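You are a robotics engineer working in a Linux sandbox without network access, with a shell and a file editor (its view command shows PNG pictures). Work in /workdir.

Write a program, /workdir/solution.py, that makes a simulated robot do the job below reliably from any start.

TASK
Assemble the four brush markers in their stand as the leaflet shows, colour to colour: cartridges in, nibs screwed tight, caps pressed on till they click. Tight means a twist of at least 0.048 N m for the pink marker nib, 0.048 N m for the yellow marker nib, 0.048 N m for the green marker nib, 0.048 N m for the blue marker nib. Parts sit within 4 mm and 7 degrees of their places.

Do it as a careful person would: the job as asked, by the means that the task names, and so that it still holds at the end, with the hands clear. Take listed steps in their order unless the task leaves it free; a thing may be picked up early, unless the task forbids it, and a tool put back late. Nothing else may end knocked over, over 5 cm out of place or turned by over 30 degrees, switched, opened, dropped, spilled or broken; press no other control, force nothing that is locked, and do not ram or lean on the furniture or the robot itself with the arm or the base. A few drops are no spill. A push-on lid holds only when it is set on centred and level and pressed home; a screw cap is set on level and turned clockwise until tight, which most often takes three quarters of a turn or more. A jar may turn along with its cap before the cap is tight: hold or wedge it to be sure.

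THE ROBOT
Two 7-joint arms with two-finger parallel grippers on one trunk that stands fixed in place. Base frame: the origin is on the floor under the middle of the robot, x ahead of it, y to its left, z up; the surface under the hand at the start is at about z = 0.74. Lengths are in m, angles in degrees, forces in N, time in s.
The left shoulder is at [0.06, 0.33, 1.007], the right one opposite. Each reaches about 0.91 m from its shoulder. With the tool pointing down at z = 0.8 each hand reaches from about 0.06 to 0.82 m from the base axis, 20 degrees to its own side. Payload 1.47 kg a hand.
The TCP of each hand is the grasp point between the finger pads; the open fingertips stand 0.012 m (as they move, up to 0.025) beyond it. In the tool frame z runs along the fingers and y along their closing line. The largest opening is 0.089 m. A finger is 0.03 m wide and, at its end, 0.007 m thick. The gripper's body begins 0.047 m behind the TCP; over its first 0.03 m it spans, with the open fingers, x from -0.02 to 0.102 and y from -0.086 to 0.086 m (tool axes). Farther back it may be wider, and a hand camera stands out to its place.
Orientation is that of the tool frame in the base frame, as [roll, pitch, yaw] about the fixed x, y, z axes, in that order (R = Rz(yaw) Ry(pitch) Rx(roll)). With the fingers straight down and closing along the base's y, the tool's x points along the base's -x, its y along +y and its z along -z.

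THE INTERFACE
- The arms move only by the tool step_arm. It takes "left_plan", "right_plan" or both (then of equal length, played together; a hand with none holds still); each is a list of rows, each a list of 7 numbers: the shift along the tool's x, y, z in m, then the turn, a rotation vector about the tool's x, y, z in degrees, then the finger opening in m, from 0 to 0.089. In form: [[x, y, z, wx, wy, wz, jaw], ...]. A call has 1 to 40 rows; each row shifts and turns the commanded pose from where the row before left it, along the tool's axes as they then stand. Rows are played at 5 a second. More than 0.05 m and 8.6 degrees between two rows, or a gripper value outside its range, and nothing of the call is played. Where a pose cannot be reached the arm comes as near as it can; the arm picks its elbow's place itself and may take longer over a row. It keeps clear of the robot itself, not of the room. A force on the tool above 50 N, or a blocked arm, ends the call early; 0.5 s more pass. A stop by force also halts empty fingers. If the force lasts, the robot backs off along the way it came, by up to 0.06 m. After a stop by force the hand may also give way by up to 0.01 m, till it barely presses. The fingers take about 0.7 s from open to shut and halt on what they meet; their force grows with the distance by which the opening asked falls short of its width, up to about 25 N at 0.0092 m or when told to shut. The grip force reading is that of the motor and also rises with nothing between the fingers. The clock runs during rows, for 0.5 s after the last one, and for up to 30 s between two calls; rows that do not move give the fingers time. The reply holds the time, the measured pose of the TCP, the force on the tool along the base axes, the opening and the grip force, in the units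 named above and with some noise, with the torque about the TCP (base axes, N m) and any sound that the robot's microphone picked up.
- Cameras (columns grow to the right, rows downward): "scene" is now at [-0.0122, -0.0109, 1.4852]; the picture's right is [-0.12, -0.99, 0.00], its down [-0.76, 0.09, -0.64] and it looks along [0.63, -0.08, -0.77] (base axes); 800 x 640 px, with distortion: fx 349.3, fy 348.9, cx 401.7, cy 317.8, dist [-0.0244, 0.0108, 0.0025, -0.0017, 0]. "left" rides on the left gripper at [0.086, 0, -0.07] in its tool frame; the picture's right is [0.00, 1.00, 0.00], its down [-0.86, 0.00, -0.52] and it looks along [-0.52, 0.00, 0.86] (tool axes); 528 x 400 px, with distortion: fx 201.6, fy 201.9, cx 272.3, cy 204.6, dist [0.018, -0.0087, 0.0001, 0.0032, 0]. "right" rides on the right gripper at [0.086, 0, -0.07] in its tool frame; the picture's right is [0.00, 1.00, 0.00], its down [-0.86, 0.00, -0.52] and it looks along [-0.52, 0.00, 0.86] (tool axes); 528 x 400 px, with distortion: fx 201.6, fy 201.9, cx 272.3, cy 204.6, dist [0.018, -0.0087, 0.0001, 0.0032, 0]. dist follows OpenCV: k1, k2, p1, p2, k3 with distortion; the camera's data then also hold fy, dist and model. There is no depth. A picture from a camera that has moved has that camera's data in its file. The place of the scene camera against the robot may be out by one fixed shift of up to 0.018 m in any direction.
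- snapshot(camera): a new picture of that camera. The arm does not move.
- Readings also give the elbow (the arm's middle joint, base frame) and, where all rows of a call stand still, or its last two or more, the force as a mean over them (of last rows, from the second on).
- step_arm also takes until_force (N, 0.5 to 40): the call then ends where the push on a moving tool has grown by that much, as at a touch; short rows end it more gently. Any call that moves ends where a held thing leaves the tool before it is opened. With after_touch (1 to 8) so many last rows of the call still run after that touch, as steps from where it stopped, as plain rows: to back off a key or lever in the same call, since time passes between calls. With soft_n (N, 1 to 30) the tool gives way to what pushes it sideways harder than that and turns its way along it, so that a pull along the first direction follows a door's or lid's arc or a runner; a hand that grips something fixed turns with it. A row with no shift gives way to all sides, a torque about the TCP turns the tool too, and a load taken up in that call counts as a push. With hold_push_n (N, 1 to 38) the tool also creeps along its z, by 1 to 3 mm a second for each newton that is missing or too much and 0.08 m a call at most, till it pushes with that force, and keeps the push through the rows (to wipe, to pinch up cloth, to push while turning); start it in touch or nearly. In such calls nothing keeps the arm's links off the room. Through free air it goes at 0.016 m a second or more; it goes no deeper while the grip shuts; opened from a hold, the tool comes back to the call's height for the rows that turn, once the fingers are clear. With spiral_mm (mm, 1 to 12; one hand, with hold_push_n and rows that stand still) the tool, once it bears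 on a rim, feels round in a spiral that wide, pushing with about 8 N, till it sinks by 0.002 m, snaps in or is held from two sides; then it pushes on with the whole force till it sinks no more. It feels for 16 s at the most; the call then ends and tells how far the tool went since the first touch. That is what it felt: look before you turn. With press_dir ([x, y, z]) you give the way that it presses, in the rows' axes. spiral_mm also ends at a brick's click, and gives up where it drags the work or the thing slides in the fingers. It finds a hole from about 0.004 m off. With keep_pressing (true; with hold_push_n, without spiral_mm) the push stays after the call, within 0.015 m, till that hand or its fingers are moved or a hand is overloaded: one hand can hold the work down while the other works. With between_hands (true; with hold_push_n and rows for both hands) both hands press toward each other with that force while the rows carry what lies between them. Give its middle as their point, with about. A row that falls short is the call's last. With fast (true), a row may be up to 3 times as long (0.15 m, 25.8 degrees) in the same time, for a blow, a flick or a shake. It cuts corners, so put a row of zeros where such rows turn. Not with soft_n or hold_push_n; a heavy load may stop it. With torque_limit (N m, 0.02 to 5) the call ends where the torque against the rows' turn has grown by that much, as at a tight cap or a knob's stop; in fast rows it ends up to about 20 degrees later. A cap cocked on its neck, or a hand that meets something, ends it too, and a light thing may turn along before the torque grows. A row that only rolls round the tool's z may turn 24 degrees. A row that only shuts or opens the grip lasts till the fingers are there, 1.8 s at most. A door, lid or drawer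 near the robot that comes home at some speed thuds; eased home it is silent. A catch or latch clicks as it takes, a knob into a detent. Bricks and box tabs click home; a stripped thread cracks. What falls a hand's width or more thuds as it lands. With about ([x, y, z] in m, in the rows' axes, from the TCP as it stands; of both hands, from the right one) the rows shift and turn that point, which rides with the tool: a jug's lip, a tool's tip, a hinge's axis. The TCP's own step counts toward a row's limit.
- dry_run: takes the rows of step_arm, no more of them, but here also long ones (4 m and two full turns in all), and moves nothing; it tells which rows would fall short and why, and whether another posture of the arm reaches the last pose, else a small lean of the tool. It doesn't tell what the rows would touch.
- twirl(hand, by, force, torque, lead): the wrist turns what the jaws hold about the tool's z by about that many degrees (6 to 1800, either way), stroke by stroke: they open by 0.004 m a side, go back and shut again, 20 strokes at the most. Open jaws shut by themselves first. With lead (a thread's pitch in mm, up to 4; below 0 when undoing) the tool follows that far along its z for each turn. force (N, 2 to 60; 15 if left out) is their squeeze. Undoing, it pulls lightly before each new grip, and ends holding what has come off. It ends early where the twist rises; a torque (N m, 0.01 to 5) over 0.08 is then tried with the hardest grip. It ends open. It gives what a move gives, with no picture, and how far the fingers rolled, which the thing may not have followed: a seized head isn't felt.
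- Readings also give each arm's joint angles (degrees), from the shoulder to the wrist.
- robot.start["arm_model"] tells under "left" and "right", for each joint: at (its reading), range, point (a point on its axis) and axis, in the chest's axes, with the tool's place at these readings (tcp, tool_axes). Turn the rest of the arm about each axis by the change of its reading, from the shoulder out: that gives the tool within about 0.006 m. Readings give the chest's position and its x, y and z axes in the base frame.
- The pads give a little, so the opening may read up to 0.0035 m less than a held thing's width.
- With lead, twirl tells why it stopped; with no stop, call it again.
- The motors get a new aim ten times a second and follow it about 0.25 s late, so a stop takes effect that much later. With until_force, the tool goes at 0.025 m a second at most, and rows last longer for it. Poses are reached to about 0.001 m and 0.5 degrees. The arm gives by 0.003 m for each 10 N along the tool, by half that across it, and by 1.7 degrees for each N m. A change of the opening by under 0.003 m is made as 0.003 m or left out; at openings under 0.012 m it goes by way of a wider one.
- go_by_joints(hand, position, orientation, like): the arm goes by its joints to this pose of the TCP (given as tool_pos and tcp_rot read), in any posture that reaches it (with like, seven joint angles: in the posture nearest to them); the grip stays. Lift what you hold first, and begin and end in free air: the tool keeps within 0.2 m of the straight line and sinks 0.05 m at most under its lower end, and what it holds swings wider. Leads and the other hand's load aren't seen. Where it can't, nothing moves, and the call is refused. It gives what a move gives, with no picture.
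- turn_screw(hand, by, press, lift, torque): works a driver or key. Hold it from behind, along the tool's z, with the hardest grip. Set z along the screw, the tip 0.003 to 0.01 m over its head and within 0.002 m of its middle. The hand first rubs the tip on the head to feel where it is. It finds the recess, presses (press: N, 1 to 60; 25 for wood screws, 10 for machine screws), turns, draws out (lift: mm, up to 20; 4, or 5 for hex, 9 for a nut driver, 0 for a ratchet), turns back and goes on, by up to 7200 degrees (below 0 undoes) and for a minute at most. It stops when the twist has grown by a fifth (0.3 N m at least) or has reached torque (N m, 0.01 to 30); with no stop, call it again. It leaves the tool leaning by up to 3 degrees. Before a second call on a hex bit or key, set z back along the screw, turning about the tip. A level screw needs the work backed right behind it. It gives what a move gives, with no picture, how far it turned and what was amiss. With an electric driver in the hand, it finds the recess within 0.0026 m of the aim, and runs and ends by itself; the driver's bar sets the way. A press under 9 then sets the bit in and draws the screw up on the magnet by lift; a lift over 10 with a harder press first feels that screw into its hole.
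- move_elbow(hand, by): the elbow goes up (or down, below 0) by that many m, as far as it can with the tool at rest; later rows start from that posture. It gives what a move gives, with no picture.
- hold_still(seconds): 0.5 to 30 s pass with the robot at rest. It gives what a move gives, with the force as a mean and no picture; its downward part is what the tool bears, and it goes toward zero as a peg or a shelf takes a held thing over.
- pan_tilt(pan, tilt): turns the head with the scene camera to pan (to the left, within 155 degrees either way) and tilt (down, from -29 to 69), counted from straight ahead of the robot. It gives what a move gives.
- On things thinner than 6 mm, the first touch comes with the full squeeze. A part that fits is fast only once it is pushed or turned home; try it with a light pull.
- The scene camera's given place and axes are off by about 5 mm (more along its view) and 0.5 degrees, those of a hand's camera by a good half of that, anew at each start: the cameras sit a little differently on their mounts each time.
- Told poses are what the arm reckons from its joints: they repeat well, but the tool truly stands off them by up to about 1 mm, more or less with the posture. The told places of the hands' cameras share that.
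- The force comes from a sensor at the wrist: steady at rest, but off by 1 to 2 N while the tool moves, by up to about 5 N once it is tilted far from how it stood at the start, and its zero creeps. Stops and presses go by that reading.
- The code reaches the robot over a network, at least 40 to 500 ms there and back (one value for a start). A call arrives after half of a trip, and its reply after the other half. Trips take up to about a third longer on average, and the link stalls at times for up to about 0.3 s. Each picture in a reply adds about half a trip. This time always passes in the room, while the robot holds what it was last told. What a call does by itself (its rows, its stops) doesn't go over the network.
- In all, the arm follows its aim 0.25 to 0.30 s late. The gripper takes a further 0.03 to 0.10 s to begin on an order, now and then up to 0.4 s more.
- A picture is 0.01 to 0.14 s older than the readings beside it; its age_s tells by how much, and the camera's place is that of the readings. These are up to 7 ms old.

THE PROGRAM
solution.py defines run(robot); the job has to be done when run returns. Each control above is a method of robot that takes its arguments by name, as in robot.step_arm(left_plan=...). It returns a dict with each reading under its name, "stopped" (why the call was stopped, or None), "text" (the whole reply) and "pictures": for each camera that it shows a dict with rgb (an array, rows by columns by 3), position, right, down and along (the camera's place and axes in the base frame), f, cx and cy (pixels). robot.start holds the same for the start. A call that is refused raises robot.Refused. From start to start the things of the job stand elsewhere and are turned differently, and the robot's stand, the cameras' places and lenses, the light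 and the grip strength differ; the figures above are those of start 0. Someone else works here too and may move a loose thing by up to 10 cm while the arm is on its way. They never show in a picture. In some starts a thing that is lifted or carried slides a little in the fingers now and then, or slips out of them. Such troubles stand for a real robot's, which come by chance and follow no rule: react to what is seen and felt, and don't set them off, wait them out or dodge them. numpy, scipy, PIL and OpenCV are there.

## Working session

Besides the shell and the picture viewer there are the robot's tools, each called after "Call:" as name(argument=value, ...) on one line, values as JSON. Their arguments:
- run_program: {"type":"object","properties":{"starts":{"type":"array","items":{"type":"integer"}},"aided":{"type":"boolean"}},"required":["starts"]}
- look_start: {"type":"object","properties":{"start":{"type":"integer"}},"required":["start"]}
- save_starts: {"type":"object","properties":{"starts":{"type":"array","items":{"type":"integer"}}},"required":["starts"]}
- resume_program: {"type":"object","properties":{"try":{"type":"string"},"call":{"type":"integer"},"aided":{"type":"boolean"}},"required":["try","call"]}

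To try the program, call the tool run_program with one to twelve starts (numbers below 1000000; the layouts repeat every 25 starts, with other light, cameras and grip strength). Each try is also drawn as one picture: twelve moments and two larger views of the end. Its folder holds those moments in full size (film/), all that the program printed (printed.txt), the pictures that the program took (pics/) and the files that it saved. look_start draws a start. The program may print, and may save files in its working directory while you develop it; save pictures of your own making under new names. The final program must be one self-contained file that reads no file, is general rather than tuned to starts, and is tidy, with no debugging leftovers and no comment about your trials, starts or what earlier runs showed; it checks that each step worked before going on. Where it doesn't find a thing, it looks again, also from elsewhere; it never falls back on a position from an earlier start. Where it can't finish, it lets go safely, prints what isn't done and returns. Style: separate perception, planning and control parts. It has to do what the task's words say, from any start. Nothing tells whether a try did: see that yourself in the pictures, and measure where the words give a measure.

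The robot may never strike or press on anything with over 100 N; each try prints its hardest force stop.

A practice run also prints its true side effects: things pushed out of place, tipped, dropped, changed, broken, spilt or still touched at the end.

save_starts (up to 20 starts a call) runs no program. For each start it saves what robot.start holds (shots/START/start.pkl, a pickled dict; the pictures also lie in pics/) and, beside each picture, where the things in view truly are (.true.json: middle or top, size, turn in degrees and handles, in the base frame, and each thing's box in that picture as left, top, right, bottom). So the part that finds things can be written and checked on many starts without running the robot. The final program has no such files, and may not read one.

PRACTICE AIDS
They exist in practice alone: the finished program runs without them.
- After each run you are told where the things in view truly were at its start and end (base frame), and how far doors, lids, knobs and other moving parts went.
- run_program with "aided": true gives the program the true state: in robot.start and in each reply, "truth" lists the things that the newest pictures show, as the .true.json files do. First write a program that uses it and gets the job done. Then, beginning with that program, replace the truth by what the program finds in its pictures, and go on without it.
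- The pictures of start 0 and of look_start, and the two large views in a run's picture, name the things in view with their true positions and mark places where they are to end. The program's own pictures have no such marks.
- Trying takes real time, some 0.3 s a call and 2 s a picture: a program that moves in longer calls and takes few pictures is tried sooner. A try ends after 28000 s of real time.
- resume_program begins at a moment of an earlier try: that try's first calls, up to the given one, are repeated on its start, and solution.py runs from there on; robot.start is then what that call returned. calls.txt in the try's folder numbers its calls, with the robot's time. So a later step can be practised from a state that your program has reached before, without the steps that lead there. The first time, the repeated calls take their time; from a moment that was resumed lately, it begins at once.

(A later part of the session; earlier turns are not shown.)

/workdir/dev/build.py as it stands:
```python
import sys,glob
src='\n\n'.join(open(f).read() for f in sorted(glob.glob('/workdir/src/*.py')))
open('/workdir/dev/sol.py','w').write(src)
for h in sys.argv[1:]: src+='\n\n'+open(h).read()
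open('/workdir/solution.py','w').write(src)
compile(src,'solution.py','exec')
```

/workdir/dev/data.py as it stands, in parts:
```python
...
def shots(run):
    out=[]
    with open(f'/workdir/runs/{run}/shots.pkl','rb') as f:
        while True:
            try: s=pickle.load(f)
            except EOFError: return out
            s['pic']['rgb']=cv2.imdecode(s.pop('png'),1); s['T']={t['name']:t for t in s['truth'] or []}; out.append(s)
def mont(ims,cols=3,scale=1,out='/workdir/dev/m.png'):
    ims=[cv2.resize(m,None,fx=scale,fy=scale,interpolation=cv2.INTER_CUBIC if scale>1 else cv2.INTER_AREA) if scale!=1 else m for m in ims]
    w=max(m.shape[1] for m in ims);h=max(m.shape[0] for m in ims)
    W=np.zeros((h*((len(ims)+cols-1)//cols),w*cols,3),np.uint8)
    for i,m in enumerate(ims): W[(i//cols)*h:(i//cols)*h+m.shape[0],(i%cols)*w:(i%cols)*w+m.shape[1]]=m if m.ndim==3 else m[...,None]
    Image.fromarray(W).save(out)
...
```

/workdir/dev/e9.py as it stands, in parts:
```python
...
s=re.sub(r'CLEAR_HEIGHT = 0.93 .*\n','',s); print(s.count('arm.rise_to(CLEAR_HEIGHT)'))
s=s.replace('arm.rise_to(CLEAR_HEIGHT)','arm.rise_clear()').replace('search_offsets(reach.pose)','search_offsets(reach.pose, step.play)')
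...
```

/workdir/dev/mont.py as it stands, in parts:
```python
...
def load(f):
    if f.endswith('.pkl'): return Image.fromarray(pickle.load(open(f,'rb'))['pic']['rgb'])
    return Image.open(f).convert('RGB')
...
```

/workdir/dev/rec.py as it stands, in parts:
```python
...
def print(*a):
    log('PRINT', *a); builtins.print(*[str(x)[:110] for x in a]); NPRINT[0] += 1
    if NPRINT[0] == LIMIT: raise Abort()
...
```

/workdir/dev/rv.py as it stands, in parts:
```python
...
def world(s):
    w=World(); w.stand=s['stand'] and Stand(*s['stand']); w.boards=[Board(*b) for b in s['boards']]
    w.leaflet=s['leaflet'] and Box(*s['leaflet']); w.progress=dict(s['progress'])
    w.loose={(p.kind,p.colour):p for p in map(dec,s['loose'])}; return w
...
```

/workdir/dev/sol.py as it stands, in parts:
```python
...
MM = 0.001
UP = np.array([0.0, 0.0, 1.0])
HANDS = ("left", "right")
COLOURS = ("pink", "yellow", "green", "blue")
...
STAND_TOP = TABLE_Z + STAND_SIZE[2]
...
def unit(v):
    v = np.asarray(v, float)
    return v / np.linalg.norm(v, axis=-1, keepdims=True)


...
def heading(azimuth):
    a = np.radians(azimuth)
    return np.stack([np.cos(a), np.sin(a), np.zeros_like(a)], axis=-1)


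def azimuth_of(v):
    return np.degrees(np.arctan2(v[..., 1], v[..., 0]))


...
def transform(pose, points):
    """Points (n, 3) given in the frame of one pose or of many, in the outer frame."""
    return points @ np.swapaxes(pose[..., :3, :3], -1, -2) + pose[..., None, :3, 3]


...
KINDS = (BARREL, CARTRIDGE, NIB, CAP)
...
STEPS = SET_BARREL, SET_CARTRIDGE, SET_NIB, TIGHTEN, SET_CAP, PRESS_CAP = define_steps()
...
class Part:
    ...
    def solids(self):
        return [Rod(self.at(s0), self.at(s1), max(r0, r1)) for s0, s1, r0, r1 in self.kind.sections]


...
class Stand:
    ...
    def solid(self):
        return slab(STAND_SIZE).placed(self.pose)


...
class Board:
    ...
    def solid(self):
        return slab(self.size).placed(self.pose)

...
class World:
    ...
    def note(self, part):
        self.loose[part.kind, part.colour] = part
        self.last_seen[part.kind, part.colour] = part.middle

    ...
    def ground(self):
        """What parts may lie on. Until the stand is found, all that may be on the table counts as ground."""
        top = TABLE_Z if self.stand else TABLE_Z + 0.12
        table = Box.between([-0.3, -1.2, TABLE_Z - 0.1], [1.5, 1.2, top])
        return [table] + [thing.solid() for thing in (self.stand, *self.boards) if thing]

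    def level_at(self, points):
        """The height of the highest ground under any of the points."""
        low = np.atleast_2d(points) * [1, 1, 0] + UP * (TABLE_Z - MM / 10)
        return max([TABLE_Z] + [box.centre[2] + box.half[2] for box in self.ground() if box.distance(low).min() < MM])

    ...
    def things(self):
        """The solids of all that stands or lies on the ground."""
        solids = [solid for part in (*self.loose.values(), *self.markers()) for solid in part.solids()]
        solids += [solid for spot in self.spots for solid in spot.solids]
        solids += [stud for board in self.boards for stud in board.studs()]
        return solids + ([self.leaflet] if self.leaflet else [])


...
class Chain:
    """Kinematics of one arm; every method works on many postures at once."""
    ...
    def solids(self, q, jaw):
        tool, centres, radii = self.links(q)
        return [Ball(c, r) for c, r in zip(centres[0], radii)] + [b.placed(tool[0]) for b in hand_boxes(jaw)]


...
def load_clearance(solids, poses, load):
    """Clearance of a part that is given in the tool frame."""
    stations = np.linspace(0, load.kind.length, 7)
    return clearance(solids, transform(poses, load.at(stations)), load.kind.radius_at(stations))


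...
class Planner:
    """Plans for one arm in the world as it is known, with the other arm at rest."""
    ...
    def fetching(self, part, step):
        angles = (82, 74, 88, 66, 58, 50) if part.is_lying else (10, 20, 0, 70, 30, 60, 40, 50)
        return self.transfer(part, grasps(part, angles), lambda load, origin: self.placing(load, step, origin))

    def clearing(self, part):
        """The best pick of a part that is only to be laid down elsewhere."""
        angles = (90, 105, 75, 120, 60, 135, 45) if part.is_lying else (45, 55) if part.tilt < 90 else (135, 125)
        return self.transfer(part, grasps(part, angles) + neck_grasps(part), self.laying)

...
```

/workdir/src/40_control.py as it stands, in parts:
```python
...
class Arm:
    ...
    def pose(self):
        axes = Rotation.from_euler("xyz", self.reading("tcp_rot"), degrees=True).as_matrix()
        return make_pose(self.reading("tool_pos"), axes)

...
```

```bash
cd /workdir; cat src/40_control.py; cat dev/inject.py; cat dev/rec.py; cat dev/rv.py
```

```text
# =============================================================================
# Control
# =============================================================================

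TOUCH = 3.0                 # newtons that count as having met something
CLEAR_HEIGHT = 0.915        # a little above a finished marker in the stand
STRAY = 12                  # degrees by which a joint may be off its route
SIDE_STIFFNESS = 6700.0     # newtons per metre by which the arm gives across the tool


class Rig:
    """The robot with its latest readings."""

    def __init__(self, robot):
        self.robot, self.readings = robot, robot.start
        self.clicks = 0     # how many the microphone has picked up

    def call(self, control, **arguments):
        try:
            self.readings = getattr(self.robot, control)(**arguments)
        except self.robot.Refused as refusal:
            raise Setback(f"{control} was refused: {refusal}") from refusal
        sounds = self.readings["text"].partition("heard")[2]
        self.clicks += "snap" in sounds or "click" in sounds
        return self.readings

    def picture(self, camera):
        return self.robot.snapshot(camera=camera)["pictures"][camera]


class Arm:
    """Moves of one arm and its hand, and the pictures of its camera."""

    def __init__(self, rig, hand):
        self.rig, self.hand = rig, hand
        self.chain = Chain(rig.robot.start, hand)
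        self.jaw = JAW_OPEN
        self.sent = None    # the pose to which rows last sent the hand
        self.load = None    # the loose part in the fingers, in the tool frame
        self.parked = False
        self.refused = []   # postures to which the arm did not get
        self.mount = self.gains = None

    def reading(self, name):
        return np.array(self.rig.readings[f"{self.hand}_{name}"])

    @property
    def pose(self):
        axes = Rotation.from_euler("xyz", self.reading("tcp_rot"), degrees=True).as_matrix()
        return make_pose(self.reading("tool_pos"), axes)

    @property
    def posture(self):
        return self.reading("joint angles")

    @property
    def width(self):
        return float(self.reading("width"))

    def twist(self, point):
        """The torque on the hand about the upright line through a point."""
        return (self.reading("ft_torque") + np.cross(self.pose[:3, 3] - point, self.reading("ft_force")))[2]

    # --- Moves

    def checked(self, reply, may_stop):
        """Whether a move was stopped. A lost load, or a stop that wasn't asked for, is a setback."""
        if self.load and self.width < self.load.width / 2:
            lost, self.load = self.load, None
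            raise Setback(f"the {lost} slipped out of the fingers")
        if reply["stopped"] and not may_stop:
            raise Setback(f"the {self.hand} arm was stopped: {reply['stopped']}")
        return bool(reply["stopped"])

    def follow(self, poses, rest=0, chained=False, **options):
        """Go through poses, one a row, and rest for some rows; tells whether a limit in the options ended it.

        The way counts from where the hand is, which makes up for what the last move fell short by. A chained
        way counts from where the hand was sent, so that it does not strain ever harder at something fixed.
        """
        steps = np.linalg.inv([self.sent if chained else self.pose, *poses][:-1]) @ poses if len(poses) else []
        rows = [[*step[:3, 3], *Rotation.from_matrix(step[:3, :3]).as_rotvec(degrees=True)] for step in steps]
        plan = [[float(x) for x in (*row, self.jaw)] for row in rows + [[0] * 6] * rest]
        for first in range(0, len(plan), 40):
            reply = self.rig.call("step_arm", **{f"{self.hand}_plan": plan[first:first + 40]}, **options)
            if self.checked(reply, "until_force" in options or "torque_limit" in options):
                self.sent = self.pose
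                return True
        self.sent = poses[-1] if len(poses) else self.sent
        return False

    def move_to(self, pose, speed=0.15, **options):
        """Go straight to a pose; tells whether a limit in the options ended the move."""
        now = self.pose
        shift = pose[:3, 3] - now[:3, 3]
        rotation = Rotation.from_matrix(pose[:3, :3] @ now[:3, :3].T).as_rotvec(degrees=True)
        count = int(max(np.linalg.norm(shift) / (speed / 5), np.linalg.norm(rotation) / 7)) + 1
        shares = np.arange(1, count + 1)[:, None] / count
        return self.follow(make_pose(now[:3, 3] + shares * shift, turn(shares * rotation) @ now[:3, :3]), **options)

    def rest(self):
        self.follow([], rest=2)

    def set_jaw(self, jaw):
        self.jaw = jaw
        self.follow([], rest=1)

    def rise_to(self, height, speed=0.12):
        pose = self.pose
        if pose[2, 3] < height:
            self.move_to(shifted(pose, UP * (height - pose[2, 3])), speed)

    def rise_clear(self, extra=0.0):
        """Go straight up until the hand and its load are above all that may stand on the table."""
        pose = self.pose
        lowest = transform(pose, hand_points(round(self.width, 3), False))[:, 2].min()
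        if self.load:
            lowest = min(lowest, self.load.placed(pose).lowest)
        self.rise_to(pose[2, 3] + CLEAR_HEIGHT + extra - lowest)

    def sink(self, pose, stops=(), force=TOUCH):
        """Come down to a pose, halting at some heights above it to get back on line; tells whether it met something."""
        for height in (*stops, 0.0):
            goal, free = shifted(pose, UP * height), self.reading("ft_force")[2]
            if goal[2, 3] < self.pose[2, 3] + MM and self.move_to(goal, speed=0.025, until_force=force):
                stopped_at = self.pose[2, 3]
                if (self.move_to(goal, speed=0.01, until_force=force) or self.pose[2, 3] > stopped_at
                        or self.reading("ft_force")[2] - free > force / 2):
                    return True
        if np.linalg.norm(self.pose[:3, 3] - pose[:3, 3]) > 4 * MM:
            raise Setback(f"the {self.hand} arm does not reach its aim")
        return False

    def go_along(self, route):
        """Go through postures, unless the robot strays from one on the way; tells whether it came to the end."""
        self.parked = False
        for posture in route[:-1]:
            self.go_by_joints(posture)
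            if np.abs(self.posture - posture).max() > STRAY:
                return False
        self.go_by_joints(route[-1])
        return True

    def go_by_joints(self, goal, splits=2):
        """One leg of a route, or two halves of it where the robot will not do it at once.

        Asked for a posture with the wrist under the tool, the robot swings into another one; such a leg goes by rows.
        """
        tools, points, _ = self.chain.forward(np.linspace(self.posture, goal, 11)[1:])
        if points[-1, 4, 2] < tools[-1, 2, 3] - 15 * MM:
            self.follow(tools, fast=True)
            return
        angles = Rotation.from_matrix(tools[-1, :3, :3]).as_euler("xyz", degrees=True)
        try:
            reply = self.rig.call("go_by_joints", hand=self.hand, position=tools[-1, :3, 3].tolist(),
                                  orientation=angles.tolist(), like=goal.tolist())
        except Setback:
            if not splits:
                raise
            self.go_by_joints((self.posture + goal) / 2, splits - 1)
            self.go_by_joints(goal, splits - 1)
        else:
            self.checked(reply, may_stop=False)

    # --- The fingers

    def grip(self, width):
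        """Shut the fingers on something round, and give way to it if they came down off its middle."""
        self.rest()
        free = self.reading("ft_force")
        self.set_jaw(0.0)
        for _ in range(3):
            self.rest()
            closing = self.pose[:3, 1]
            push = (self.reading("ft_force") - free) @ closing
            if abs(push) < 1.5:
                break
            self.move_to(shifted(self.pose, closing * np.clip(push / SIDE_STIFFNESS, -2 * MM, 2 * MM)))
        if abs(self.width - width) > 3 * MM:
            raise Setback(f"the fingers shut to {self.width / MM:.0f} mm on a part of {width / MM:.0f} mm")

    def let_go(self):
        self.load = None
        self.set_jaw(min(JAW_OPEN, self.width + RELEASE_GAP))

    # --- The camera

    def picture(self):
        """A picture taken at rest, with the pose of the tool."""
        self.rest()
        return self.rig.picture(self.hand), self.pose

    def view(self, picture, tool):
        """A picture's view of the room, without the hand and its load."""
        view = hand_view(picture, tool, self.mount, self.gains, self.width)
        if self.load:
            view.clear[part_mask(view, self.load.placed(tool), 3)] = 0
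        return view

    def check_load(self, pictures):
        """Make sure that the load still lies in the fingers as it was taken."""
        slid = measure_slide([View(picture, self.mount, self.gains) for picture, _ in pictures], self.load)
        if slid:
            self.load = slid
            raise Slide(f"the {slid} has slid in the fingers")
# ---- development: fault injection ----
LIMIT = 30
def print(*a):
    log('PRINT', *a); NPRINT[0] += 1
    if a[0].startswith(('All four', 'Not done', 'While')): builtins.print(NPRINT[0], a[0][:100])
    if NPRINT[0] == LIMIT: raise Abort()
FAULT = {}; RNG = []
_init2 = Job.__init__
def _job2(self, robot):
    _init2(self, robot)
    rng = np.random.default_rng(int(robot.start['pictures']['scene']['rgb'].sum()) % 100003); RNG.append(rng)
    for step in (SET_BARREL, SET_CARTRIDGE, SET_NIB, SET_CAP):
        FAULT[step, COLOURS[rng.integers(4)]] = str(rng.choice(['drop', 'drop', 'abort', 'aim'] + ['nopress'] * (step is SET_CAP)))
    if rng.random() < 0.4: FAULT[TIGHTEN, COLOURS[rng.integers(4)]] = 'abort'
    log('FAULTS', [(s.name, c, f) for (s, c), f in FAULT.items()])
Job.__init__ = _job2
NOW = {}
_work = Job.work
def _work2(self, step, colour):
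    NOW.clear(); NOW.update(f=FAULT.get((step, colour)), key=(step, colour), n=0)
    return _work(self, step, colour)
Job.work = _work2
def spent():
    log('INJECT', NOW['key'][0].name, NOW['key'][1], NOW['f']); FAULT.pop(NOW['key'], None); NOW['f'] = None
_ta = Job.take_aim
def _take_aim(self, arm, step):
    if NOW['f'] == 'drop': NOW['n'] = int(RNG[0].integers(1, 8))
    reach, aim = _ta(self, arm, step)
    if NOW['f'] == 'aim':
        spent(); aim = aim + heading(np.float64(RNG[0].uniform(0, 360))) * 3.5 * MM
    return reach, aim
Job.take_aim = _take_aim
_ck = Arm.checked
def _checked(self, reply, may_stop):
    if NOW.get('f') == 'drop' and NOW['n'] and self.load:
        NOW['n'] -= 1
        if not NOW['n']:
            spent()
            for jaw in (self.width + 0.012, 0.0): reply = self.rig.call('step_arm', **{self.hand + '_plan': [[0] * 6 + [jaw]]})
    return _ck(self, reply, may_stop)
Arm.checked = _checked
_sink = Arm.sink
def _sink2(self, pose, stops=(), force=TOUCH):
    if force == 4.0 and NOW['f'] in ('abort', 'nopress'):
        _sink(self, shifted(pose, UP * 16 * MM), stops[:1])
        if NOW['f'] == 'nopress':
            return True
        NOW['n'] += 1
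        if NOW['n'] == 2: spent()
        raise Setback('injected')
    return _sink(self, pose, stops, force)
Arm.sink = _sink2
_press = Job.press
def _press2(self, arm, colour, clicks, forces):
    if NOW['f'] == 'nopress':
        spent(); forces = ()
    return _press(self, arm, colour, clicks, forces)
Job.press = _press2
_tw = Arm.twist
def _twist(self, point):
    if NOW['f'] == 'abort':
        NOW['n'] += 1
        if NOW['n'] == 8:
            spent(); raise Setback('injected')
    return _tw(self, point)
Arm.twist = _twist

# ---- development hooks ----
import pickle, time, builtins, traceback
np.set_printoptions(precision=2, suppress=True, linewidth=200)
LOG = open('log.txt', 'w')
def log(*a): builtins.print(*a, file=LOG, flush=True)
class Abort(Exception): pass
NPRINT = [0]; LIMIT = 7
def print(*a):
    log('PRINT', *a); builtins.print(*[str(x)[:110] for x in a]); NPRINT[0] += 1
    if NPRINT[0] == LIMIT: raise Abort()
NSHOT = [0]; TRUTH = {}; TAG = ['']; NCALL = [0]; JOB = []
def _picture(self, camera):
    r = self.robot.snapshot(camera=camera); NCALL[0] += 1
    pic = r['pictures'][camera]
    for t in r.get('truth') or []: TRUTH[t['name']] = t
    j = JOB[0]; arm = [a for a in j.arms if a.hand == camera]
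    enc = lambda p: p and (p.kind.name, p.colour, p.foot, p.axis)
    shot = dict(cam=camera, tag=TAG[0], pic={k: v for k, v in pic.items() if k != 'rgb'}, truth=r.get('truth'),
                png=cv2.imencode('.png', pic['rgb'])[1], state={k: v for k, v in self.readings.items() if k not in ('pictures', 'truth', 'arm_model')},
                mount=arm and arm[0].mount, gains=arm and arm[0].gains, load=arm and enc(arm[0].load), progress=dict(j.world.progress),
                stand=j.world.stand and (j.world.stand.pose, j.world.stand.order), loose=[enc(p) for p in j.world.loose.values()],
                boards=[(b.pose, b.studded) for b in j.world.boards], leaflet=j.world.leaflet and (j.world.leaflet.pose, 2 * j.world.leaflet.half))
    log('   shot', NSHOT[0], camera, TAG[0]); NSHOT[0] += 1
    with open('shots.pkl', 'ab') as f: pickle.dump(shot, f)
    return pic
Rig.picture = _picture
_call = Rig.call
def _logged(self, control, **kw):
    NCALL[0] += 1
    try: r = _call(self, control, **kw)
    except Setback as e:
        log('   REFUSED', control, str(e)[:200]); raise
    h = kw.get('hand') or ('left' if 'left_plan' in kw else 'right')
    extra = [x for x in r['text'].split('\n') if not x.startswith(('left_', 'right_', 'chest', 'head', 'time_s', 'left joints', 'right joints', 'stopped in', 'truth')) and x]
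    plan = kw.get(h + '_plan', [])
    st = (r['stopped'] or '').replace('the force on the tool changed by as much as was asked; the commanded pose now lies on th', 'TOUCH;')
    log(f"  #{NCALL[0]} {r['time_s']:6.1f} {control[:2]} {h[0]} n{len(plan)}" + ('f' if 'until_force' in kw else '') + ('t' if 'torque_limit' in kw else ''), np.array(r[h + '_tool_pos']) * 1000, 'q', np.round(r[h + '_joint angles']).astype(int), 'F', r[h + '_ft_force'], 'T', r[h + '_ft_torque'], 'w', r[h + '_width'],
        ('dq %.0f' % np.abs(np.array(kw['like']) - r[h + '_joint angles']).max()) if 'like' in kw else '', st[:45] if 'TOUCH' in st else st[:160], ' '.join(extra)[:160])
    return r
Rig.call = _logged
def tname(p): return f"{p.colour} {'ink' if p.kind is CARTRIDGE else 'marker'} {p.kind.name}"
def terr(p):
    t = TRUTH.get(tname(p)); return 'err %s' % ((p.middle - t['centre']) / MM).round(1) if t else ''
def show(x):
    if isinstance(x, Part): return f"<{x} {(x.middle / MM).round(1)} tilt {x.tilt:.1f} az {azimuth_of(x.axis):.0f} {terr(x) if x.middle[2] > .5 else ''}>"
    if isinstance(x, Reach): return f"<reach cost {x.cost:.1f} tilt {angle_between(x.pose[:3, 2], -UP):.0f} xaz {azimuth_of(x.pose[:3, 0]):.0f} jaw {x.jaw / MM:.0f} q {x.posture.round().astype(int)} " + (f"th {angle_between(x.load.axis, -UP):.0f} contact {contact_length(x.load) / MM:.0f} foot {(x.load.foot / MM).round()}" if x.load else '') + (f" stroke {x.stroke}" if x.stroke else '') + '>'
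    if isinstance(x, Stand): return f"<stand {x.pose[:3, 3] / MM} {azimuth_of(x.pose[:3, 0]):.1f} {TRUTH.get('marker stand', {}).get('centre')}>"
    if isinstance(x, Sighting): return f"{show(x.part)} q {x.quality:.2f} seen {x.seen:.2f} gain {x.gain:.0f}"
    if isinstance(x, (list, tuple)): return '[' + ', '.join(show(y) for y in x) + ']'
    if isinstance(x, np.ndarray): return str((x / MM).round(1)) if x.shape == (3,) else ''
    if isinstance(x, (Step, Kind)): return x.name
    if isinstance(x, Arm): return x.hand
    return str(x) if isinstance(x, (str, int, float, type(None))) else ''
def traced(owner, name, enter=False):
    f = getattr(owner, name) if owner else globals()[name]
    def g(*a, **k):
        if enter: log('>', name, *[show(x) for x in a if not isinstance(x, Reach)]); TAG[0] = name
        t = time.process_time(); r = f(*a, **k)
        if not enter: log('=', name, show(r), '%.1fs' % (time.process_time() - t))
        return r
    setattr(owner, name, g) if owner else globals().__setitem__(name, g)
for n in ('survey', 'inspect', 'look_for', 'pick', 'lay_down', 'make_handy', 'add_part', 'tighten', 'take_aim', 'screw', 'withdraw', 'calibrate', 'press_home', 'press', 'look_round'): traced(Job, n, True)
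for n in ('fetching', 'clearing', 'steadying', 'screwing', 'pressing'): traced(Planner, n)
for n in ('measure_stand', 'note_parts', 'measure_again', 'measure_aim', 'measure_nib', 'steps_seen'): traced(None, n)
_cl = Arm.check_load
def _check_load(self, pictures):
    t = TRUTH.get(tname(self.load)); p = self.load.placed(self.pose)
    if t: log('= load err(tool)', ((p.middle - t['centre']) @ self.pose[:3, :3] / MM).round(1), 'tilt %.0f' % p.tilt, 'true', t.get('tilt'))
    _cl(self, pictures)
Arm.check_load = _check_load
_init = Job.__init__
def _job(self, robot):
    _init(self, robot); JOB.append(self)
    if 'arm_model' in robot.start: pickle.dump({k: v for k, v in robot.start.items() if k != 'pictures'}, open('start.pkl', 'wb'))
Job.__init__ = _job
_run = run
def run(robot):
    try: _run(robot)
    except Abort: pass
    except Exception: log(traceback.format_exc()); builtins.print(traceback.format_exc()[-400:])
"""Replay helpers for recorded runs."""
import sys; sys.path.insert(0,'/workdir/dev')
from data import *
from sol import *
np.set_printoptions(precision=2, suppress=True, linewidth=200)
K={k.name:k for k in KINDS}
def dec(e): return e and Part(K[e[0]],e[1],e[2],e[3])
def tool(s):
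    h=s['cam']; st=s['state']
    return make_pose(st[h+'_tool_pos'],Rotation.from_euler('xyz',st[h+'_tcp_rot'],degrees=True).as_matrix())
def width(s): return s['state'][s['cam']+'_width']
def wview(s,mask_load=True):
    v=hand_view(s['pic'],tool(s),s['mount'],s['gains'],width(s))
    if s['load'] and mask_load: v.clear[part_mask(v,dec(s['load']).placed(tool(s)),3)]=0
    return v
def tview(s): return View(s['pic'],s['mount'],s['gains'])
def world(s):
    w=World(); w.stand=s['stand'] and Stand(*s['stand']); w.boards=[Board(*b) for b in s['boards']]
    w.leaflet=s['leaflet'] and Box(*s['leaflet']); w.progress=dict(s['progress'])
    w.loose={(p.kind,p.colour):p for p in map(dec,s['loose'])}; return w
def tname(kind,c): return f"{c} {'ink' if kind is CARTRIDGE else 'marker'} {kind.name}"
def crop(v,parts,c,R=45,K=5,cols=((255,255,255),(255,0,0),(0,255,255))):
    u=v.project(np.array(c)); x0,y0=int(u[0]-R),int(u[1]-R)
    M=np.float32([[K,0,-K*x0+(K-1)/2],[0,K,-K*y0+(K-1)/2]])
    im=cv2.warpAffine(np.clip(v.rgb,0,255).astype(np.uint8),M,(2*R*K,2*R*K),flags=cv2.INTER_CUBIC)
    for p,col in zip(parts,list(cols)*9):
        for w in v.project(outline(v,[c for c,_,_ in slices_of(p)],3)[0]): cv2.circle(im,tuple((M@[*w,1]).round().astype(int)),1,col,-1)
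    return im
```

```bash
cd /workdir; tail -15 dev/rv.py; cat dev/data.py | head -40; cat dev/sub.py; ls runs/026_start301; ls runs/026_start301/film; grep -n -A60 "INJECT barrel" runs/026_start301/log.txt | grep -v "  #" | cut -c1-200 | head -60
```

```text
    if s['load'] and mask_load: v.clear[part_mask(v,dec(s['load']).placed(tool(s)),3)]=0
    return v
def tview(s): return View(s['pic'],s['mount'],s['gains'])
def world(s):
    w=World(); w.stand=s['stand'] and Stand(*s['stand']); w.boards=[Board(*b) for b in s['boards']]
    w.leaflet=s['leaflet'] and Box(*s['leaflet']); w.progress=dict(s['progress'])
    w.loose={(p.kind,p.colour):p for p in map(dec,s['loose'])}; return w
def tname(kind,c): return f"{c} {'ink' if kind is CARTRIDGE else 'marker'} {kind.name}"
def crop(v,parts,c,R=45,K=5,cols=((255,255,255),(255,0,0),(0,255,255))):
    u=v.project(np.array(c)); x0,y0=int(u[0]-R),int(u[1]-R)
    M=np.float32([[K,0,-K*x0+(K-1)/2],[0,K,-K*y0+(K-1)/2]])
    im=cv2.warpAffine(np.clip(v.rgb,0,255).astype(np.uint8),M,(2*R*K,2*R*K),flags=cv2.INTER_CUBIC)
    for p,col in zip(parts,list(cols)*9):
        for w in v.project(outline(v,[c for c,_,_ in slices_of(p)],3)[0]): cv2.circle(im,tuple((M@[*w,1]).round().astype(int)),1,col,-1)
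    return im
import pickle,cv2,numpy as np,glob
from PIL import Image
def shots(run):
    out=[]
    with open(f'/workdir/runs/{run}/shots.pkl','rb') as f:
        while True:
            try: s=pickle.load(f)
            except EOFError: return out
            s['pic']['rgb']=cv2.imdecode(s.pop('png'),1); s['T']={t['name']:t for t in s['truth'] or []}; out.append(s)
def mont(ims,cols=3,scale=1,out='/workdir/dev/m.png'):
    ims=[cv2.resize(m,None,fx=scale,fy=scale,interpolation=cv2.INTER_CUBIC if scale>1 else cv2.INTER_AREA) if scale!=1 else m for m in ims]
    w=max(m.shape[1] for m in ims);h=max(m.shape[0] for m in ims)
    W=np.zeros((h*((len(ims)+cols-1)//cols),w*cols,3),np.uint8)
    for i,m in enumerate(ims): W[(i//cols)*h:(i//cols)*h+m.shape[0],(i%cols)*w:(i%cols)*w+m.shape[1]]=m if m.ndim==3 else m[...,None]
    Image.fromarray(W).save(out)
if __name__=='__main__':
    import sys
    S=shots(sys.argv[1]); mont([S[int(i)]['pic']['rgb'] for i in sys.argv[4:]],int(sys.argv[2]),float(sys.argv[3]))
def sub(p,*pairs):
    p='/workdir/src/'+{'m':'10_model.py','v':'20_perception.py','p':'30_planning.py','c':'40_control.py','j':'50_job.py','r':'../dev/rec.py'}[p]
    s=open(p).read()
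    for a,b in zip(pairs[::2],pairs[1::2]):
        assert s.count(a)==1,(p,a,s.count(a))
        s=s.replace(a,b)
    open(p,'w').write(s)
def between(p,a,b,new):
    p='/workdir/src/'+{'m':'10_model.py','v':'20_perception.py','p':'30_planning.py','c':'40_control.py','j':'50_job.py','r':'../dev/rec.py'}[p]
    s=open(p).read(); assert s.count(a)==1,(a,s.count(a)); i=s.index(a); k=s.index(b,i+1) if b else len(s)
    open(p,'w').write(s[:i]+new+s[k:])
calls.txt
film
film.png
log.txt
pics
printed.txt
shots.pkl
solution.py
start.pkl
00_0s.png
01_92s.png
02_171s.png
03_412s.png
04_598s.png
05_854s.png
06_1166s.png
07_1563s.png
08_1769s.png
09_2034s.png
10_2257s.png
11_2575s.png
115:INJECT barrel in the stand yellow drop
118-PRINT Setback at 'barrel in the stand', yellow: the yellow barrel slipped out of the fingers.
119-> withdraw  0.0
124-> survey 
126-   shot 13 scene survey
127-> inspect 
133-   shot 14 right inspect
136-   shot 15 right inspect
137-= measure_stand <stand [691.93 -16.52 777.97] -98.5 [0.693, -0.017, 0.759]> 0.0s
138-= steps_seen None 0.1s
139-= steps_seen 0 0.1s
140-= steps_seen 0 0.1s
141-= steps_seen 0 0.1s
144-   shot 16 right inspect
147-   shot 17 right inspect
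148-= measure_stand <stand [691.96 -16.77 777.96] -98.7 [0.693, -0.017, 0.759]> 0.0s
149-= steps_seen None 0.1s
153-   shot 18 right inspect
156-   shot 19 right inspect
157-= measure_stand <stand [692.22 -16.36 777.96] -98.5 [0.693, -0.017, 0.759]> 0.0s
158-= steps_seen None 0.1s
159-PRINT Not made out in the stand: pink.
160-> add_part  barrel in the stand green
161-> look_for  barrel green [749.3 405.1 795. ]  0
170-   shot 20 left look_for
173-   shot 21 left look_for
174-= note_parts [<green barrel [757.5 395.1 785.3] tilt 0.0 az 104 err [-0.5  0.1  0.3]>] 1.2s
175-= fetching <reach cost 1.2 tilt 20 xaz 15 jaw 34 q [-3 43 -2 90 -6 27 15] th 20 contact 40 foot [-15.   0.  57.]> 1.5s
```

```bash
cd /workdir/dev; python3 build.py dev/rec.py >/dev/null 2>&1; cd /workdir; python3 dev/build.py; cd dev; cat > dd.py <<'E'
from rv import *
import sys
# for each run/thing list the shots after the drop in which it is in truth
for run,name,lo in [('301','yellow marker barrel',13),('301','green ink cartridge',0),('313','yellow marker barrel',0),('316','green ink cartridge',0),('317','pink ink cartridge',0),('305','green marker nib',0),('305','blue marker cap',0),('305','green ink cartridge',0)]:
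    S=shots('026_start'+run)
    seen=[(i,s['tag'],s['cam'][0],s['T'][name]) for i,s in enumerate(S) if name in s['T']]
    last=seen[-1][3]
    idx=[(i,t,c) for i,t,c,T in seen if np.linalg.norm(np.array(T['centre'])-last['centre'])<0.003]
    print(run,name,{k:v for k,v in last.items() if k not in('name',)}); print('   ',' '.join(f'{i}{c}:{t[:6]}' for i,t,c in idx[:24]))
E
python3 dd.py
```

```text
301 yellow marker barrel {'centre': [0.689, 0.011, 0.788], 'size': [0.02, 0.02, 0.083], 'yaw': -168.0, 'tilt': 90, 'foot_top_z': [0.774, 0.801]}
    364s:survey 365r:inspec 366r:inspec 367r:inspec 368r:inspec 369r:inspec 370r:inspec 371r:tighte 372s:survey 373r:inspec 374r:inspec 375r:inspec 376r:inspec 377r:inspec 378r:inspec
301 green ink cartridge {'centre': [0.668, 0.004, 0.809], 'size': [0.011, 0.011, 0.062], 'yaw': -143.0, 'tilt': 0, 'foot_top_z': [0.778, 0.84]}
    217s:survey 218r:inspec 219r:inspec 220r:inspec 221r:inspec 222l:look_f 223l:look_f 224l:pick 225l:take_a 226l:take_a 227l:look_f 228l:look_f 229r:look_f 230r:look_f 231r:look_r 232r:look_r 233l:look_r 234l:look_r 235r:look_r 236r:look_r 237r:look_f 238r:look_f 239r:look_f 240r:look_f
313 yellow marker barrel {'centre': [0.593, 0.105, 0.82], 'size': [0.02, 0.02, 0.083], 'yaw': -116.0, 'tilt': 0, 'foot_top_z': [0.778, 0.861]}
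    13s:survey 14l:inspec 15l:inspec 16l:look_f 17l:look_f 18l:pick 19l:take_a 20l:take_a 21l:look_f 22l:look_f 23l:pick 24l:take_a 25l:take_a 26l:look_f 27l:look_f 28l:look_f 29l:look_f 30l:look_f 31l:look_f 32r:look_f 33r:look_f 34r:look_f 35r:look_f 36r:look_r
316 green ink cartridge {'centre': [0.531, -0.096, 0.809], 'size': [0.011, 0.011, 0.062], 'yaw': 175.0, 'tilt': 0, 'foot_top_z': [0.778, 0.84]}
    57s:survey 58r:inspec 59r:inspec 60l:look_f 61l:look_f 62l:pick 63l:take_a 64l:take_a 65r:look_f 66r:look_f 67r:look_f 68r:look_f 69r:look_f 70r:look_f 71r:look_r 72r:look_r 73l:look_r 74l:look_r 75r:look_r 76r:look_r 77r:look_f 78r:look_f 79r:look_f 80r:look_f
317 pink ink cartridge {'centre': [0.796, 0.073, 0.746], 'size': [0.011, 0.011, 0.062], 'yaw': -69.0, 'tilt': 90, 'foot_top_z': [0.739, 0.752]}
    40s:survey 41r:inspec 42r:inspec 43l:look_f 44l:look_f 45l:pick 46l:take_a 47l:take_a 48l:look_f 49l:look_f 50l:pick 51l:take_a 52l:take_a 53l:look_f 54l:look_f 55l:pick 56l:take_a 57l:take_a 58l:look_f 59l:look_f 60s:survey 61r:inspec 62r:inspec 63l:look_f
305 green marker nib {'centre': [0.427, 0.115, 0.75], 'size': [0.02, 0.02, 0.059], 'yaw': -91.0, 'tilt': 90, 'foot_top_z': [0.738, 0.762]}
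    80s:survey 81r:inspec 82r:inspec 83r:look_f 84r:look_f 85r:pick 86r:take_a 87r:take_a 88r:look_f 89r:look_f 90l:look_f 91l:look_f 92s:survey 93r:inspec 94r:inspec 95l:look_f 96l:look_f 97s:survey 98r:inspec 99r:inspec 100l:look_f 101l:look_f 102s:survey 103r:inspec
305 blue marker cap {'centre': [0.672, -0.121, 0.75], 'size': [0.02, 0.02, 0.043], 'yaw': -164.0, 'tilt': 90, 'foot_top_z': [0.738, 0.762]}
    139s:survey 140r:inspec 141r:inspec 142r:look_f 143r:look_f 144s:survey 145r:inspec 146r:inspec 147r:look_f 148r:look_f 149s:survey 150r:inspec 151r:inspec 152r:look_f 153r:look_f 154s:survey 155r:inspec 156r:inspec 157r:look_f 158r:look_f 159s:survey 160r:inspec 161r:inspec 162r:look_f
305 green ink cartridge {'centre': [0.518, -0.112, 0.819], 'size': [0.011, 0.011, 0.062], 'yaw': -91.0, 'tilt': 0, 'foot_top_z': [0.788, 0.85]}
    43l:look_f 44l:look_f 45l:pick 46l:take_a 47l:take_a 48s:survey 49r:inspec 50r:inspec 51l:take_a 52l:take_a 53s:survey 54r:inspec 55r:inspec 56r:look_f 57r:look_f 58r:look_f 59r:look_f 60r:pick 61r:take_a 62r:take_a 63r:inspec 64r:inspec 65r:look_f 66r:look_f
```

```bash
cd /workdir/dev; cat > dd2.py <<'E'
from rv import *
S=shots('026_start305'); S2=shots('026_start317'); S3=shots('026_start301')
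ims=[S[90]['pic']['rgb'],S[142]['pic']['rgb'],S2[58]['pic']['rgb'],S3[13]['pic']['rgb'][60:460,140:668],S3[14]['pic']['rgb'],S3[231]['pic']['rgb']]
mont(ims,3)
for s in (S[90],S[142],S2[58]): print(s['stand'][0][:3,3],azimuth_of(s['stand'][0][:3,0]),[ (b[0][:3,3],azimuth_of(b[0][:3,0]),b[1]) for b in s['boards']], s['leaflet'][0][:3,3])
E
python3 dd2.py; cd ..; grep -n -B14 -m1 "no way to take the green nib" runs/026_start305/log.txt | grep -v "  #" | cut -c1-220; grep -n -B10 -m1 "no way to take the blue cap" runs/026_start305/log.txt | grep -v "  #" | cut -c1-220;  grep -n -B10 -m1 "no way to take the pink" runs/026_start317/log.txt | grep -v "  #" | cut -c1-220
```

```text
[ 0.51 -0.08  0.78] -88.34614487329283 [(array([0.5 , 0.25, 0.76]), np.float64(-0.29426398043607327), False), (array([ 0.5 , -0.36,  0.75]), np.float64(0.06780596408189038), True)] [ 0.84 -0.06  0.79]
[ 0.51 -0.08  0.78] -88.37960327615752 [(array([0.5 , 0.25, 0.76]), np.float64(-0.4529611644961781), False), (array([ 0.5 , -0.37,  0.75]), np.float64(-0.1421121982031442), True)] [ 0.84 -0.06  0.79]
[ 0.64 -0.03  0.78] -98.24177215402284 [(array([0.65, 0.3 , 0.76]), np.float64(-0.2239719227676442), False), (array([ 0.65, -0.34,  0.75]), np.float64(0.026551099813334447), True)] [ 0.99 -0.03  0.79]
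877-   shot 90 left look_for
880-   shot 91 left look_for
881-= note_parts [<green nib [426.7 115.  750.2] tilt 89.2 az -2 err [-0.3  0.   0.2]>] 0.7s
882-= fetching None 0.2s
887-= fetching None 0.2s
888-> make_handy  <green nib [426.7 115.  750.2] tilt 89.2 az -2 err [-0.3  0.   0.2]>
889-= clearing None 0.2s
890-= clearing None 0.2s
891:PRINT Setback at 'nib set on', green: there is no way to take the green nib.
1535-   shot 143 right look_for
1536-= note_parts [<blue cap [ 672.4 -120.7  749.9] tilt 90.0 az 106 err [ 0.4  0.3 -0.1]>] 0.4s
1537-= fetching None 0.6s
1540-= fetching None 0.6s
1541-> make_handy  <blue cap [ 672.4 -120.7  749.9] tilt 90.0 az 106 err [ 0.4  0.3 -0.1]>
1542-= clearing None 0.5s
1543-= clearing None 0.5s
1544:PRINT Setback at 'cap set on', blue: there is no way to take the blue cap.
575-   shot 59 left look_for
576-= note_parts [<pink cartridge [795.4  71.6 745.3] tilt 89.9 az 21 err [-0.6 -1.4 -0.7]>] 0.7s
577-= fetching None 0.6s
581-= fetching None 0.6s
582-> make_handy  <pink cartridge [795.4  71.6 745.3] tilt 89.9 az 21 err [-0.6 -1.4 -0.7]>
583-= clearing None 0.7s
584-= clearing None 0.7s
585:PRINT Setback at 'cartridge in', pink: there is no way to take the pink cartridge.
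```

View /workdir/dev/m.png

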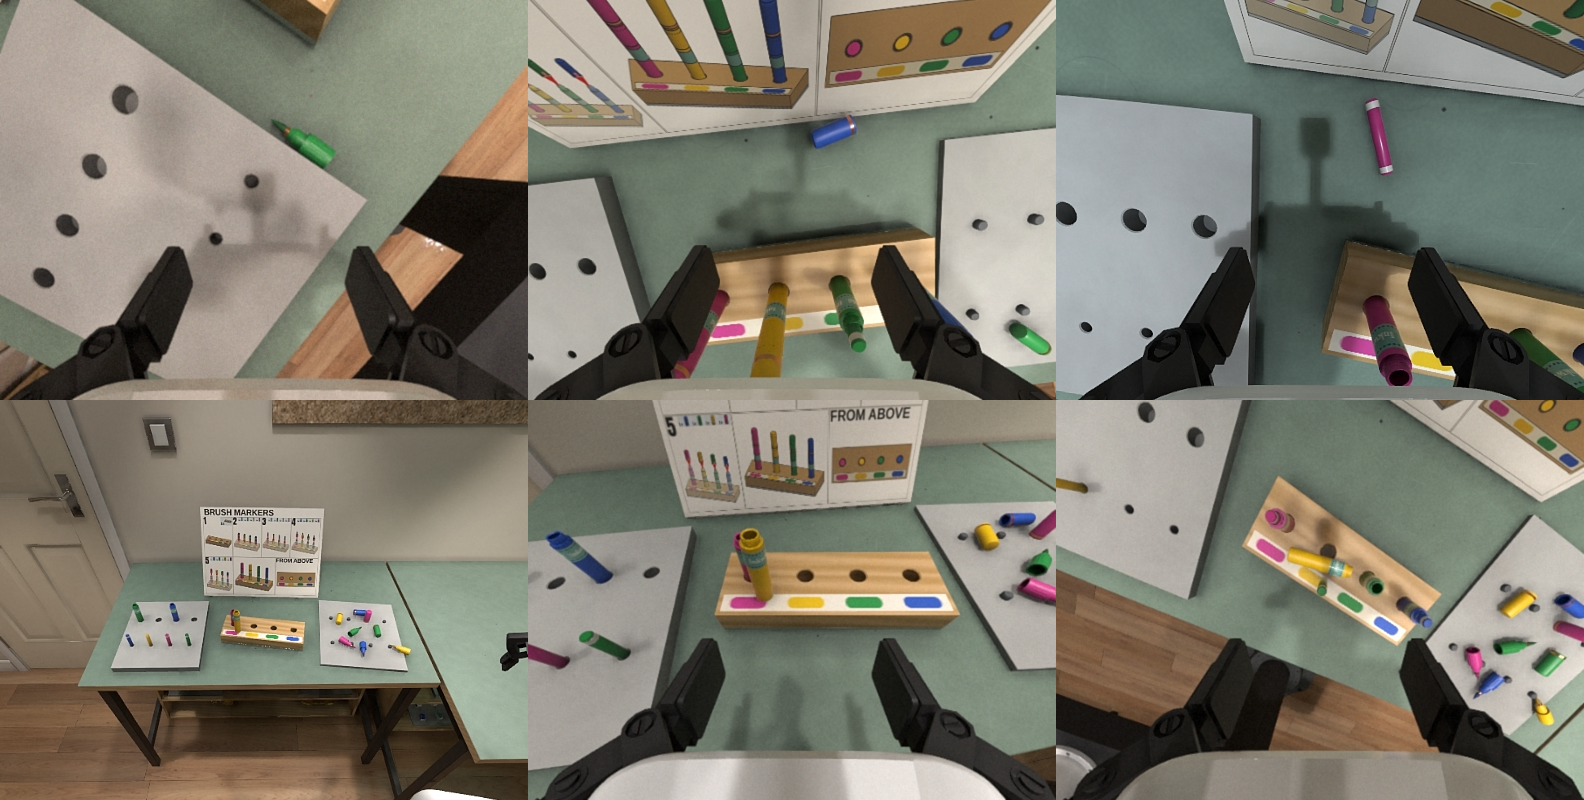

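```bash
cd /workdir; for f in runs/0[12]*/log.txt; do if grep -q "slipped out" $f && ! grep -q FAULTS $f; then echo "== $f"; grep -B3 "slipped out" $f | cut -c1-150; fi; done | head -90; echo; grep -B4 -m1 "yellow cartridge slipped" runs/026_start303/log.txt | cut -c1-150; ls runs | wc -l; grep -l "has slid" runs/0[12]*/log.txt | wc -l
```

```text
== runs/022_start12/log.txt
= load err(tool) [ 0.8 -0.2  1.1] tilt 0 true 0
> take_aim  left cartridge in
  #370  512.6 go l n0 [612.9 285.  924.7] q [ -6  20  16  98 -15  65 103] F [-0.1, -2.3, 0.7] T [0.22, 0.0, 0.01] w 0.0 dq 4 stopped (left hand): the 
PRINT Setback at 'cartridge in', blue: the blue cartridge slipped out of the fingers.
== runs/023_start28/log.txt
  #223  332.9 st l n4 [543.2 223.9 901.1] q [ -6  14  23 112 -16  62 130] F [0.3, 0.4, -0.5] T [-0.04, 0.08, 0.02] w 0.0108   
> take_aim  left cartridge in
  #224  334.7 go l n0 [589.  140.6 911.2] q [  3  23  24  98 -20  64 109] F [0.1, -0.8, -0.3] T [0.11, 0.03, 0.01] w 0.0 dq 2 stopped (left hand): the
PRINT Setback at 'cartridge in', pink: the pink cartridge slipped out of the fingers.
== runs/025_start216/log.txt
  #1010 1689.6 st r n2 [477.1  17.7 958.5] q [ 91  53 -31  95 112 -65 -42] F [0.8, 0.5, 1.2] T [0.04, 0.21, -0.08] w 0.0192   
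   shot 97 right take_aim
  #1012 1692.1 st r n5 [ 429.9 -112.6  957.5] q [106  38 -39 135 101 -60 -16] F [1.0, 1.0, 1.3] T [0.05, 0.22, -0.17] w 0.0  stopped in row 5 (right h
PRINT Setback at 'cap set on', yellow: the yellow cap slipped out of the fingers.

  #311  427.9 st l n3 [543.1 283.5 823.5] q [ 13  18  -5 118  -8  50 134] F [0.6, -0.4, -0.5] T [0.06, 0.1, 0.03] w 0.0108   
  #312  429.5 st l n4 [543.4 283.4 902.8] q [ 14  11  -5 113  -8  62 133] F [0.3, -0.1, -0.4] T [0.03, 0.07, 0.03] w 0.0108   
> take_aim  left cartridge in
  #313  431.4 go l n0 [580.5 151.1 940.5] q [ 22  17   0  99 -10  65  98] F [-0.8, -2.1, 0.5] T [0.23, -0.07, 0.04] w 0.0 dq 6 stopped (left hand): th
PRINT Setback at 'cartridge in', yellow: the yellow cartridge slipped out of the fingers.
90
5
```

```bash
cd /workdir/dev; nproc; cat t_route.py | head -30; cat build.py
```

```text
2
from rv import *
import time,sys
run='024_start116'
S=shots(run); st=pickle.load(open(f'../runs/{run}/start.pkl','rb'))
ch={h:Chain(st,h) for h in HANDS}
prev={}
tot=[]
for i,s in enumerate(S):
    if s['cam']=='scene' or not s['stand']: continue
    h=s['cam']; q=np.array(s['state'][h+'_joint angles'])
    if h in prev and np.abs(prev[h][0]-q).max()>40 and prev[h][1]==i-1:
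        o='left' if h=='right' else 'right'
        P=Planner(ch[h],prev[h][0],world(s),ch[o].solids(np.array(s['state'][o+'_joint angles']),.089))
        t=time.process_time(); r=P.route(q,s['state'][h+'_width'],dec(s['load'])); t=time.process_time()-t
        if r is None: print(i,s['tag'],'none %.1f'%t); prev[h]=(q,i); continue
        qq=np.vstack([np.linspace(a,b,8) for a,b in zip([prev[h][0]]+r,r)])
        tot.append((len(r),int(np.abs(prev[h][0]-q).max()/40)+1,t,ch[h].forward(qq)[0][:,2,3].max()))
        if i>=104: print(i,s['tag'],(ch[h].forward(r)[0][:,:3,3]*1000).round().tolist())
    prev[h]=(q,i)
tot=np.array(tot); print(len(tot),tot.mean(0),tot.max(0))
import sys,glob
src='\n\n'.join(open(f).read() for f in sorted(glob.glob('/workdir/src/*.py')))
open('/workdir/dev/sol.py','w').write(src)
for h in sys.argv[1:]: src+='\n\n'+open(h).read()
open('/workdir/solution.py','w').write(src)
compile(src,'solution.py','exec')
```

```bash
cd /workdir/dev; cat > t_drop.py <<'E'
"""How many dropped (lying) parts can be picked?"""
from rv import *
import time,sys,collections
rng=np.random.default_rng(int(sys.argv[1])); N=int(sys.argv[2])
runs=sorted(r.split('/')[-1] for r in glob.glob('/workdir/runs/024_*'))
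W=[]
for run in runs:
    with open(f'/workdir/runs/{run}/shots.pkl','rb') as f:
        ss=[]
        while True:
            try: s=pickle.load(f); s.pop('png'); ss.append(s)
            except EOFError: break
    st=pickle.load(open(f'../runs/{run}/start.pkl','rb')); W.append((run,ss,{h:Chain(st,h) for h in HANDS}))
res=collections.Counter(); T=[]
for n in range(N):
    run,ss,ch=W[rng.integers(len(W))]
    kind=KINDS[n%4]; step=[SET_BARREL,SET_CARTRIDGE,SET_NIB,SET_CAP][n%4]; k=STEPS.index(step)
    w=world(ss[30]); w.loose={}; w.progress={c:k+int(rng.random()<.5) for c in COLOURS}; w.progress['green']=k
    mode=['free','board','stand','leaflet','top'][(n//4)%5]
    while True:
        sp=w.stand.pose; az=rng.uniform(0,360)
        if mode=='free': mid=sp[:3,3]+[rng.uniform(-.13,.19),rng.uniform(-.25,.25),0]
        elif mode=='top': mid=transform(sp,np.array([[rng.uniform(-.12,.12),rng.uniform(-.04,.04),0]]))[0]
        else:
            if mode=='leaflet':
                P=w.leaflet.pose; a=P[:3,1]; out=-unit(P[:3,0]*[1,1,0]); p=transform(P,np.array([[-w.leaflet.half[0],rng.uniform(-.2,.2),-w.leaflet.half[2]+.1]]))[0]
                gap=kind.radius*.67+rng.choice([0.3,5,15,40])*MM
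            else:
                B=w.stand.solid() if mode=='stand' else w.boards[rng.integers(2)].solid(); i=rng.integers(2); out=B.pose[:3,i]*rng.choice([-1,1]); a=B.pose[:3,1-i]
                p=B.centre+out*B.half[i]+a*rng.uniform(-1,1)*B.half[1-i]; gap=kind.radius+.3*MM
                if np.linalg.norm((p-sp[:3,3])[:2])>.3: continue
            mid=p+out*gap; az=azimuth_of(a)+rng.choice([0,180])
        lev=w.level_at(mid); mid=mid*[1,1,0]+UP*(lev+kind.radius); ax=heading(np.float64(az))
        part=Part(kind,'green',mid-ax*kind.length/2,ax)
        if mode=='free' and lev>STAND_TOP-MM: continue
        if load_clearance(w.ground()+w.things(),np.eye(4)[None],part)[0]>-0.3*MM: break
    w.note(part); t=time.process_time(); how=None
    park={h:Planner(ch[h],ch[h].zero,w,[]).park(1 if h=='left' else -1).posture for h in HANDS}
    PL=[Planner(ch[h],park[h],w,ch[o].solids(park[o],.089)) for h,o in (HANDS,HANDS[::-1])]
    if any(P.fetching(part,step) for P in PL): how='fetch'
    else:
        r=next((r for r in (P.clearing(part) for P in PL) if r),None)
        how=r and {0:'clear',1:'neck',-1:'ends'}[r.load.handle]
    T.append(time.process_time()-t); res[mode,how]+=1
    if not how and len(sys.argv)>3: print(run,mode,kind.name,(mid*1000).round(),round(az),'stand',(sp[:3,3]*1000).round())
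for m in ['free','board','stand','leaflet','top']: print(m,{h:c for (mm,h),c in res.items() if mm==m})
print(np.mean(T),np.max(T))
E
time python3 t_drop.py 1 120
```

```text
free {'fetch': 24}
board {None: 18, 'clear': 1, 'fetch': 5}
stand {None: 20, 'fetch': 1, 'clear': 3}
leaflet {None: 13, 'fetch': 11}
top {'fetch': 19, 'clear': 4, None: 1}
1.9179232806916666 7.886952156999996
real	3m56.508s
user	3m50.693s
sys	0m0.951s
```

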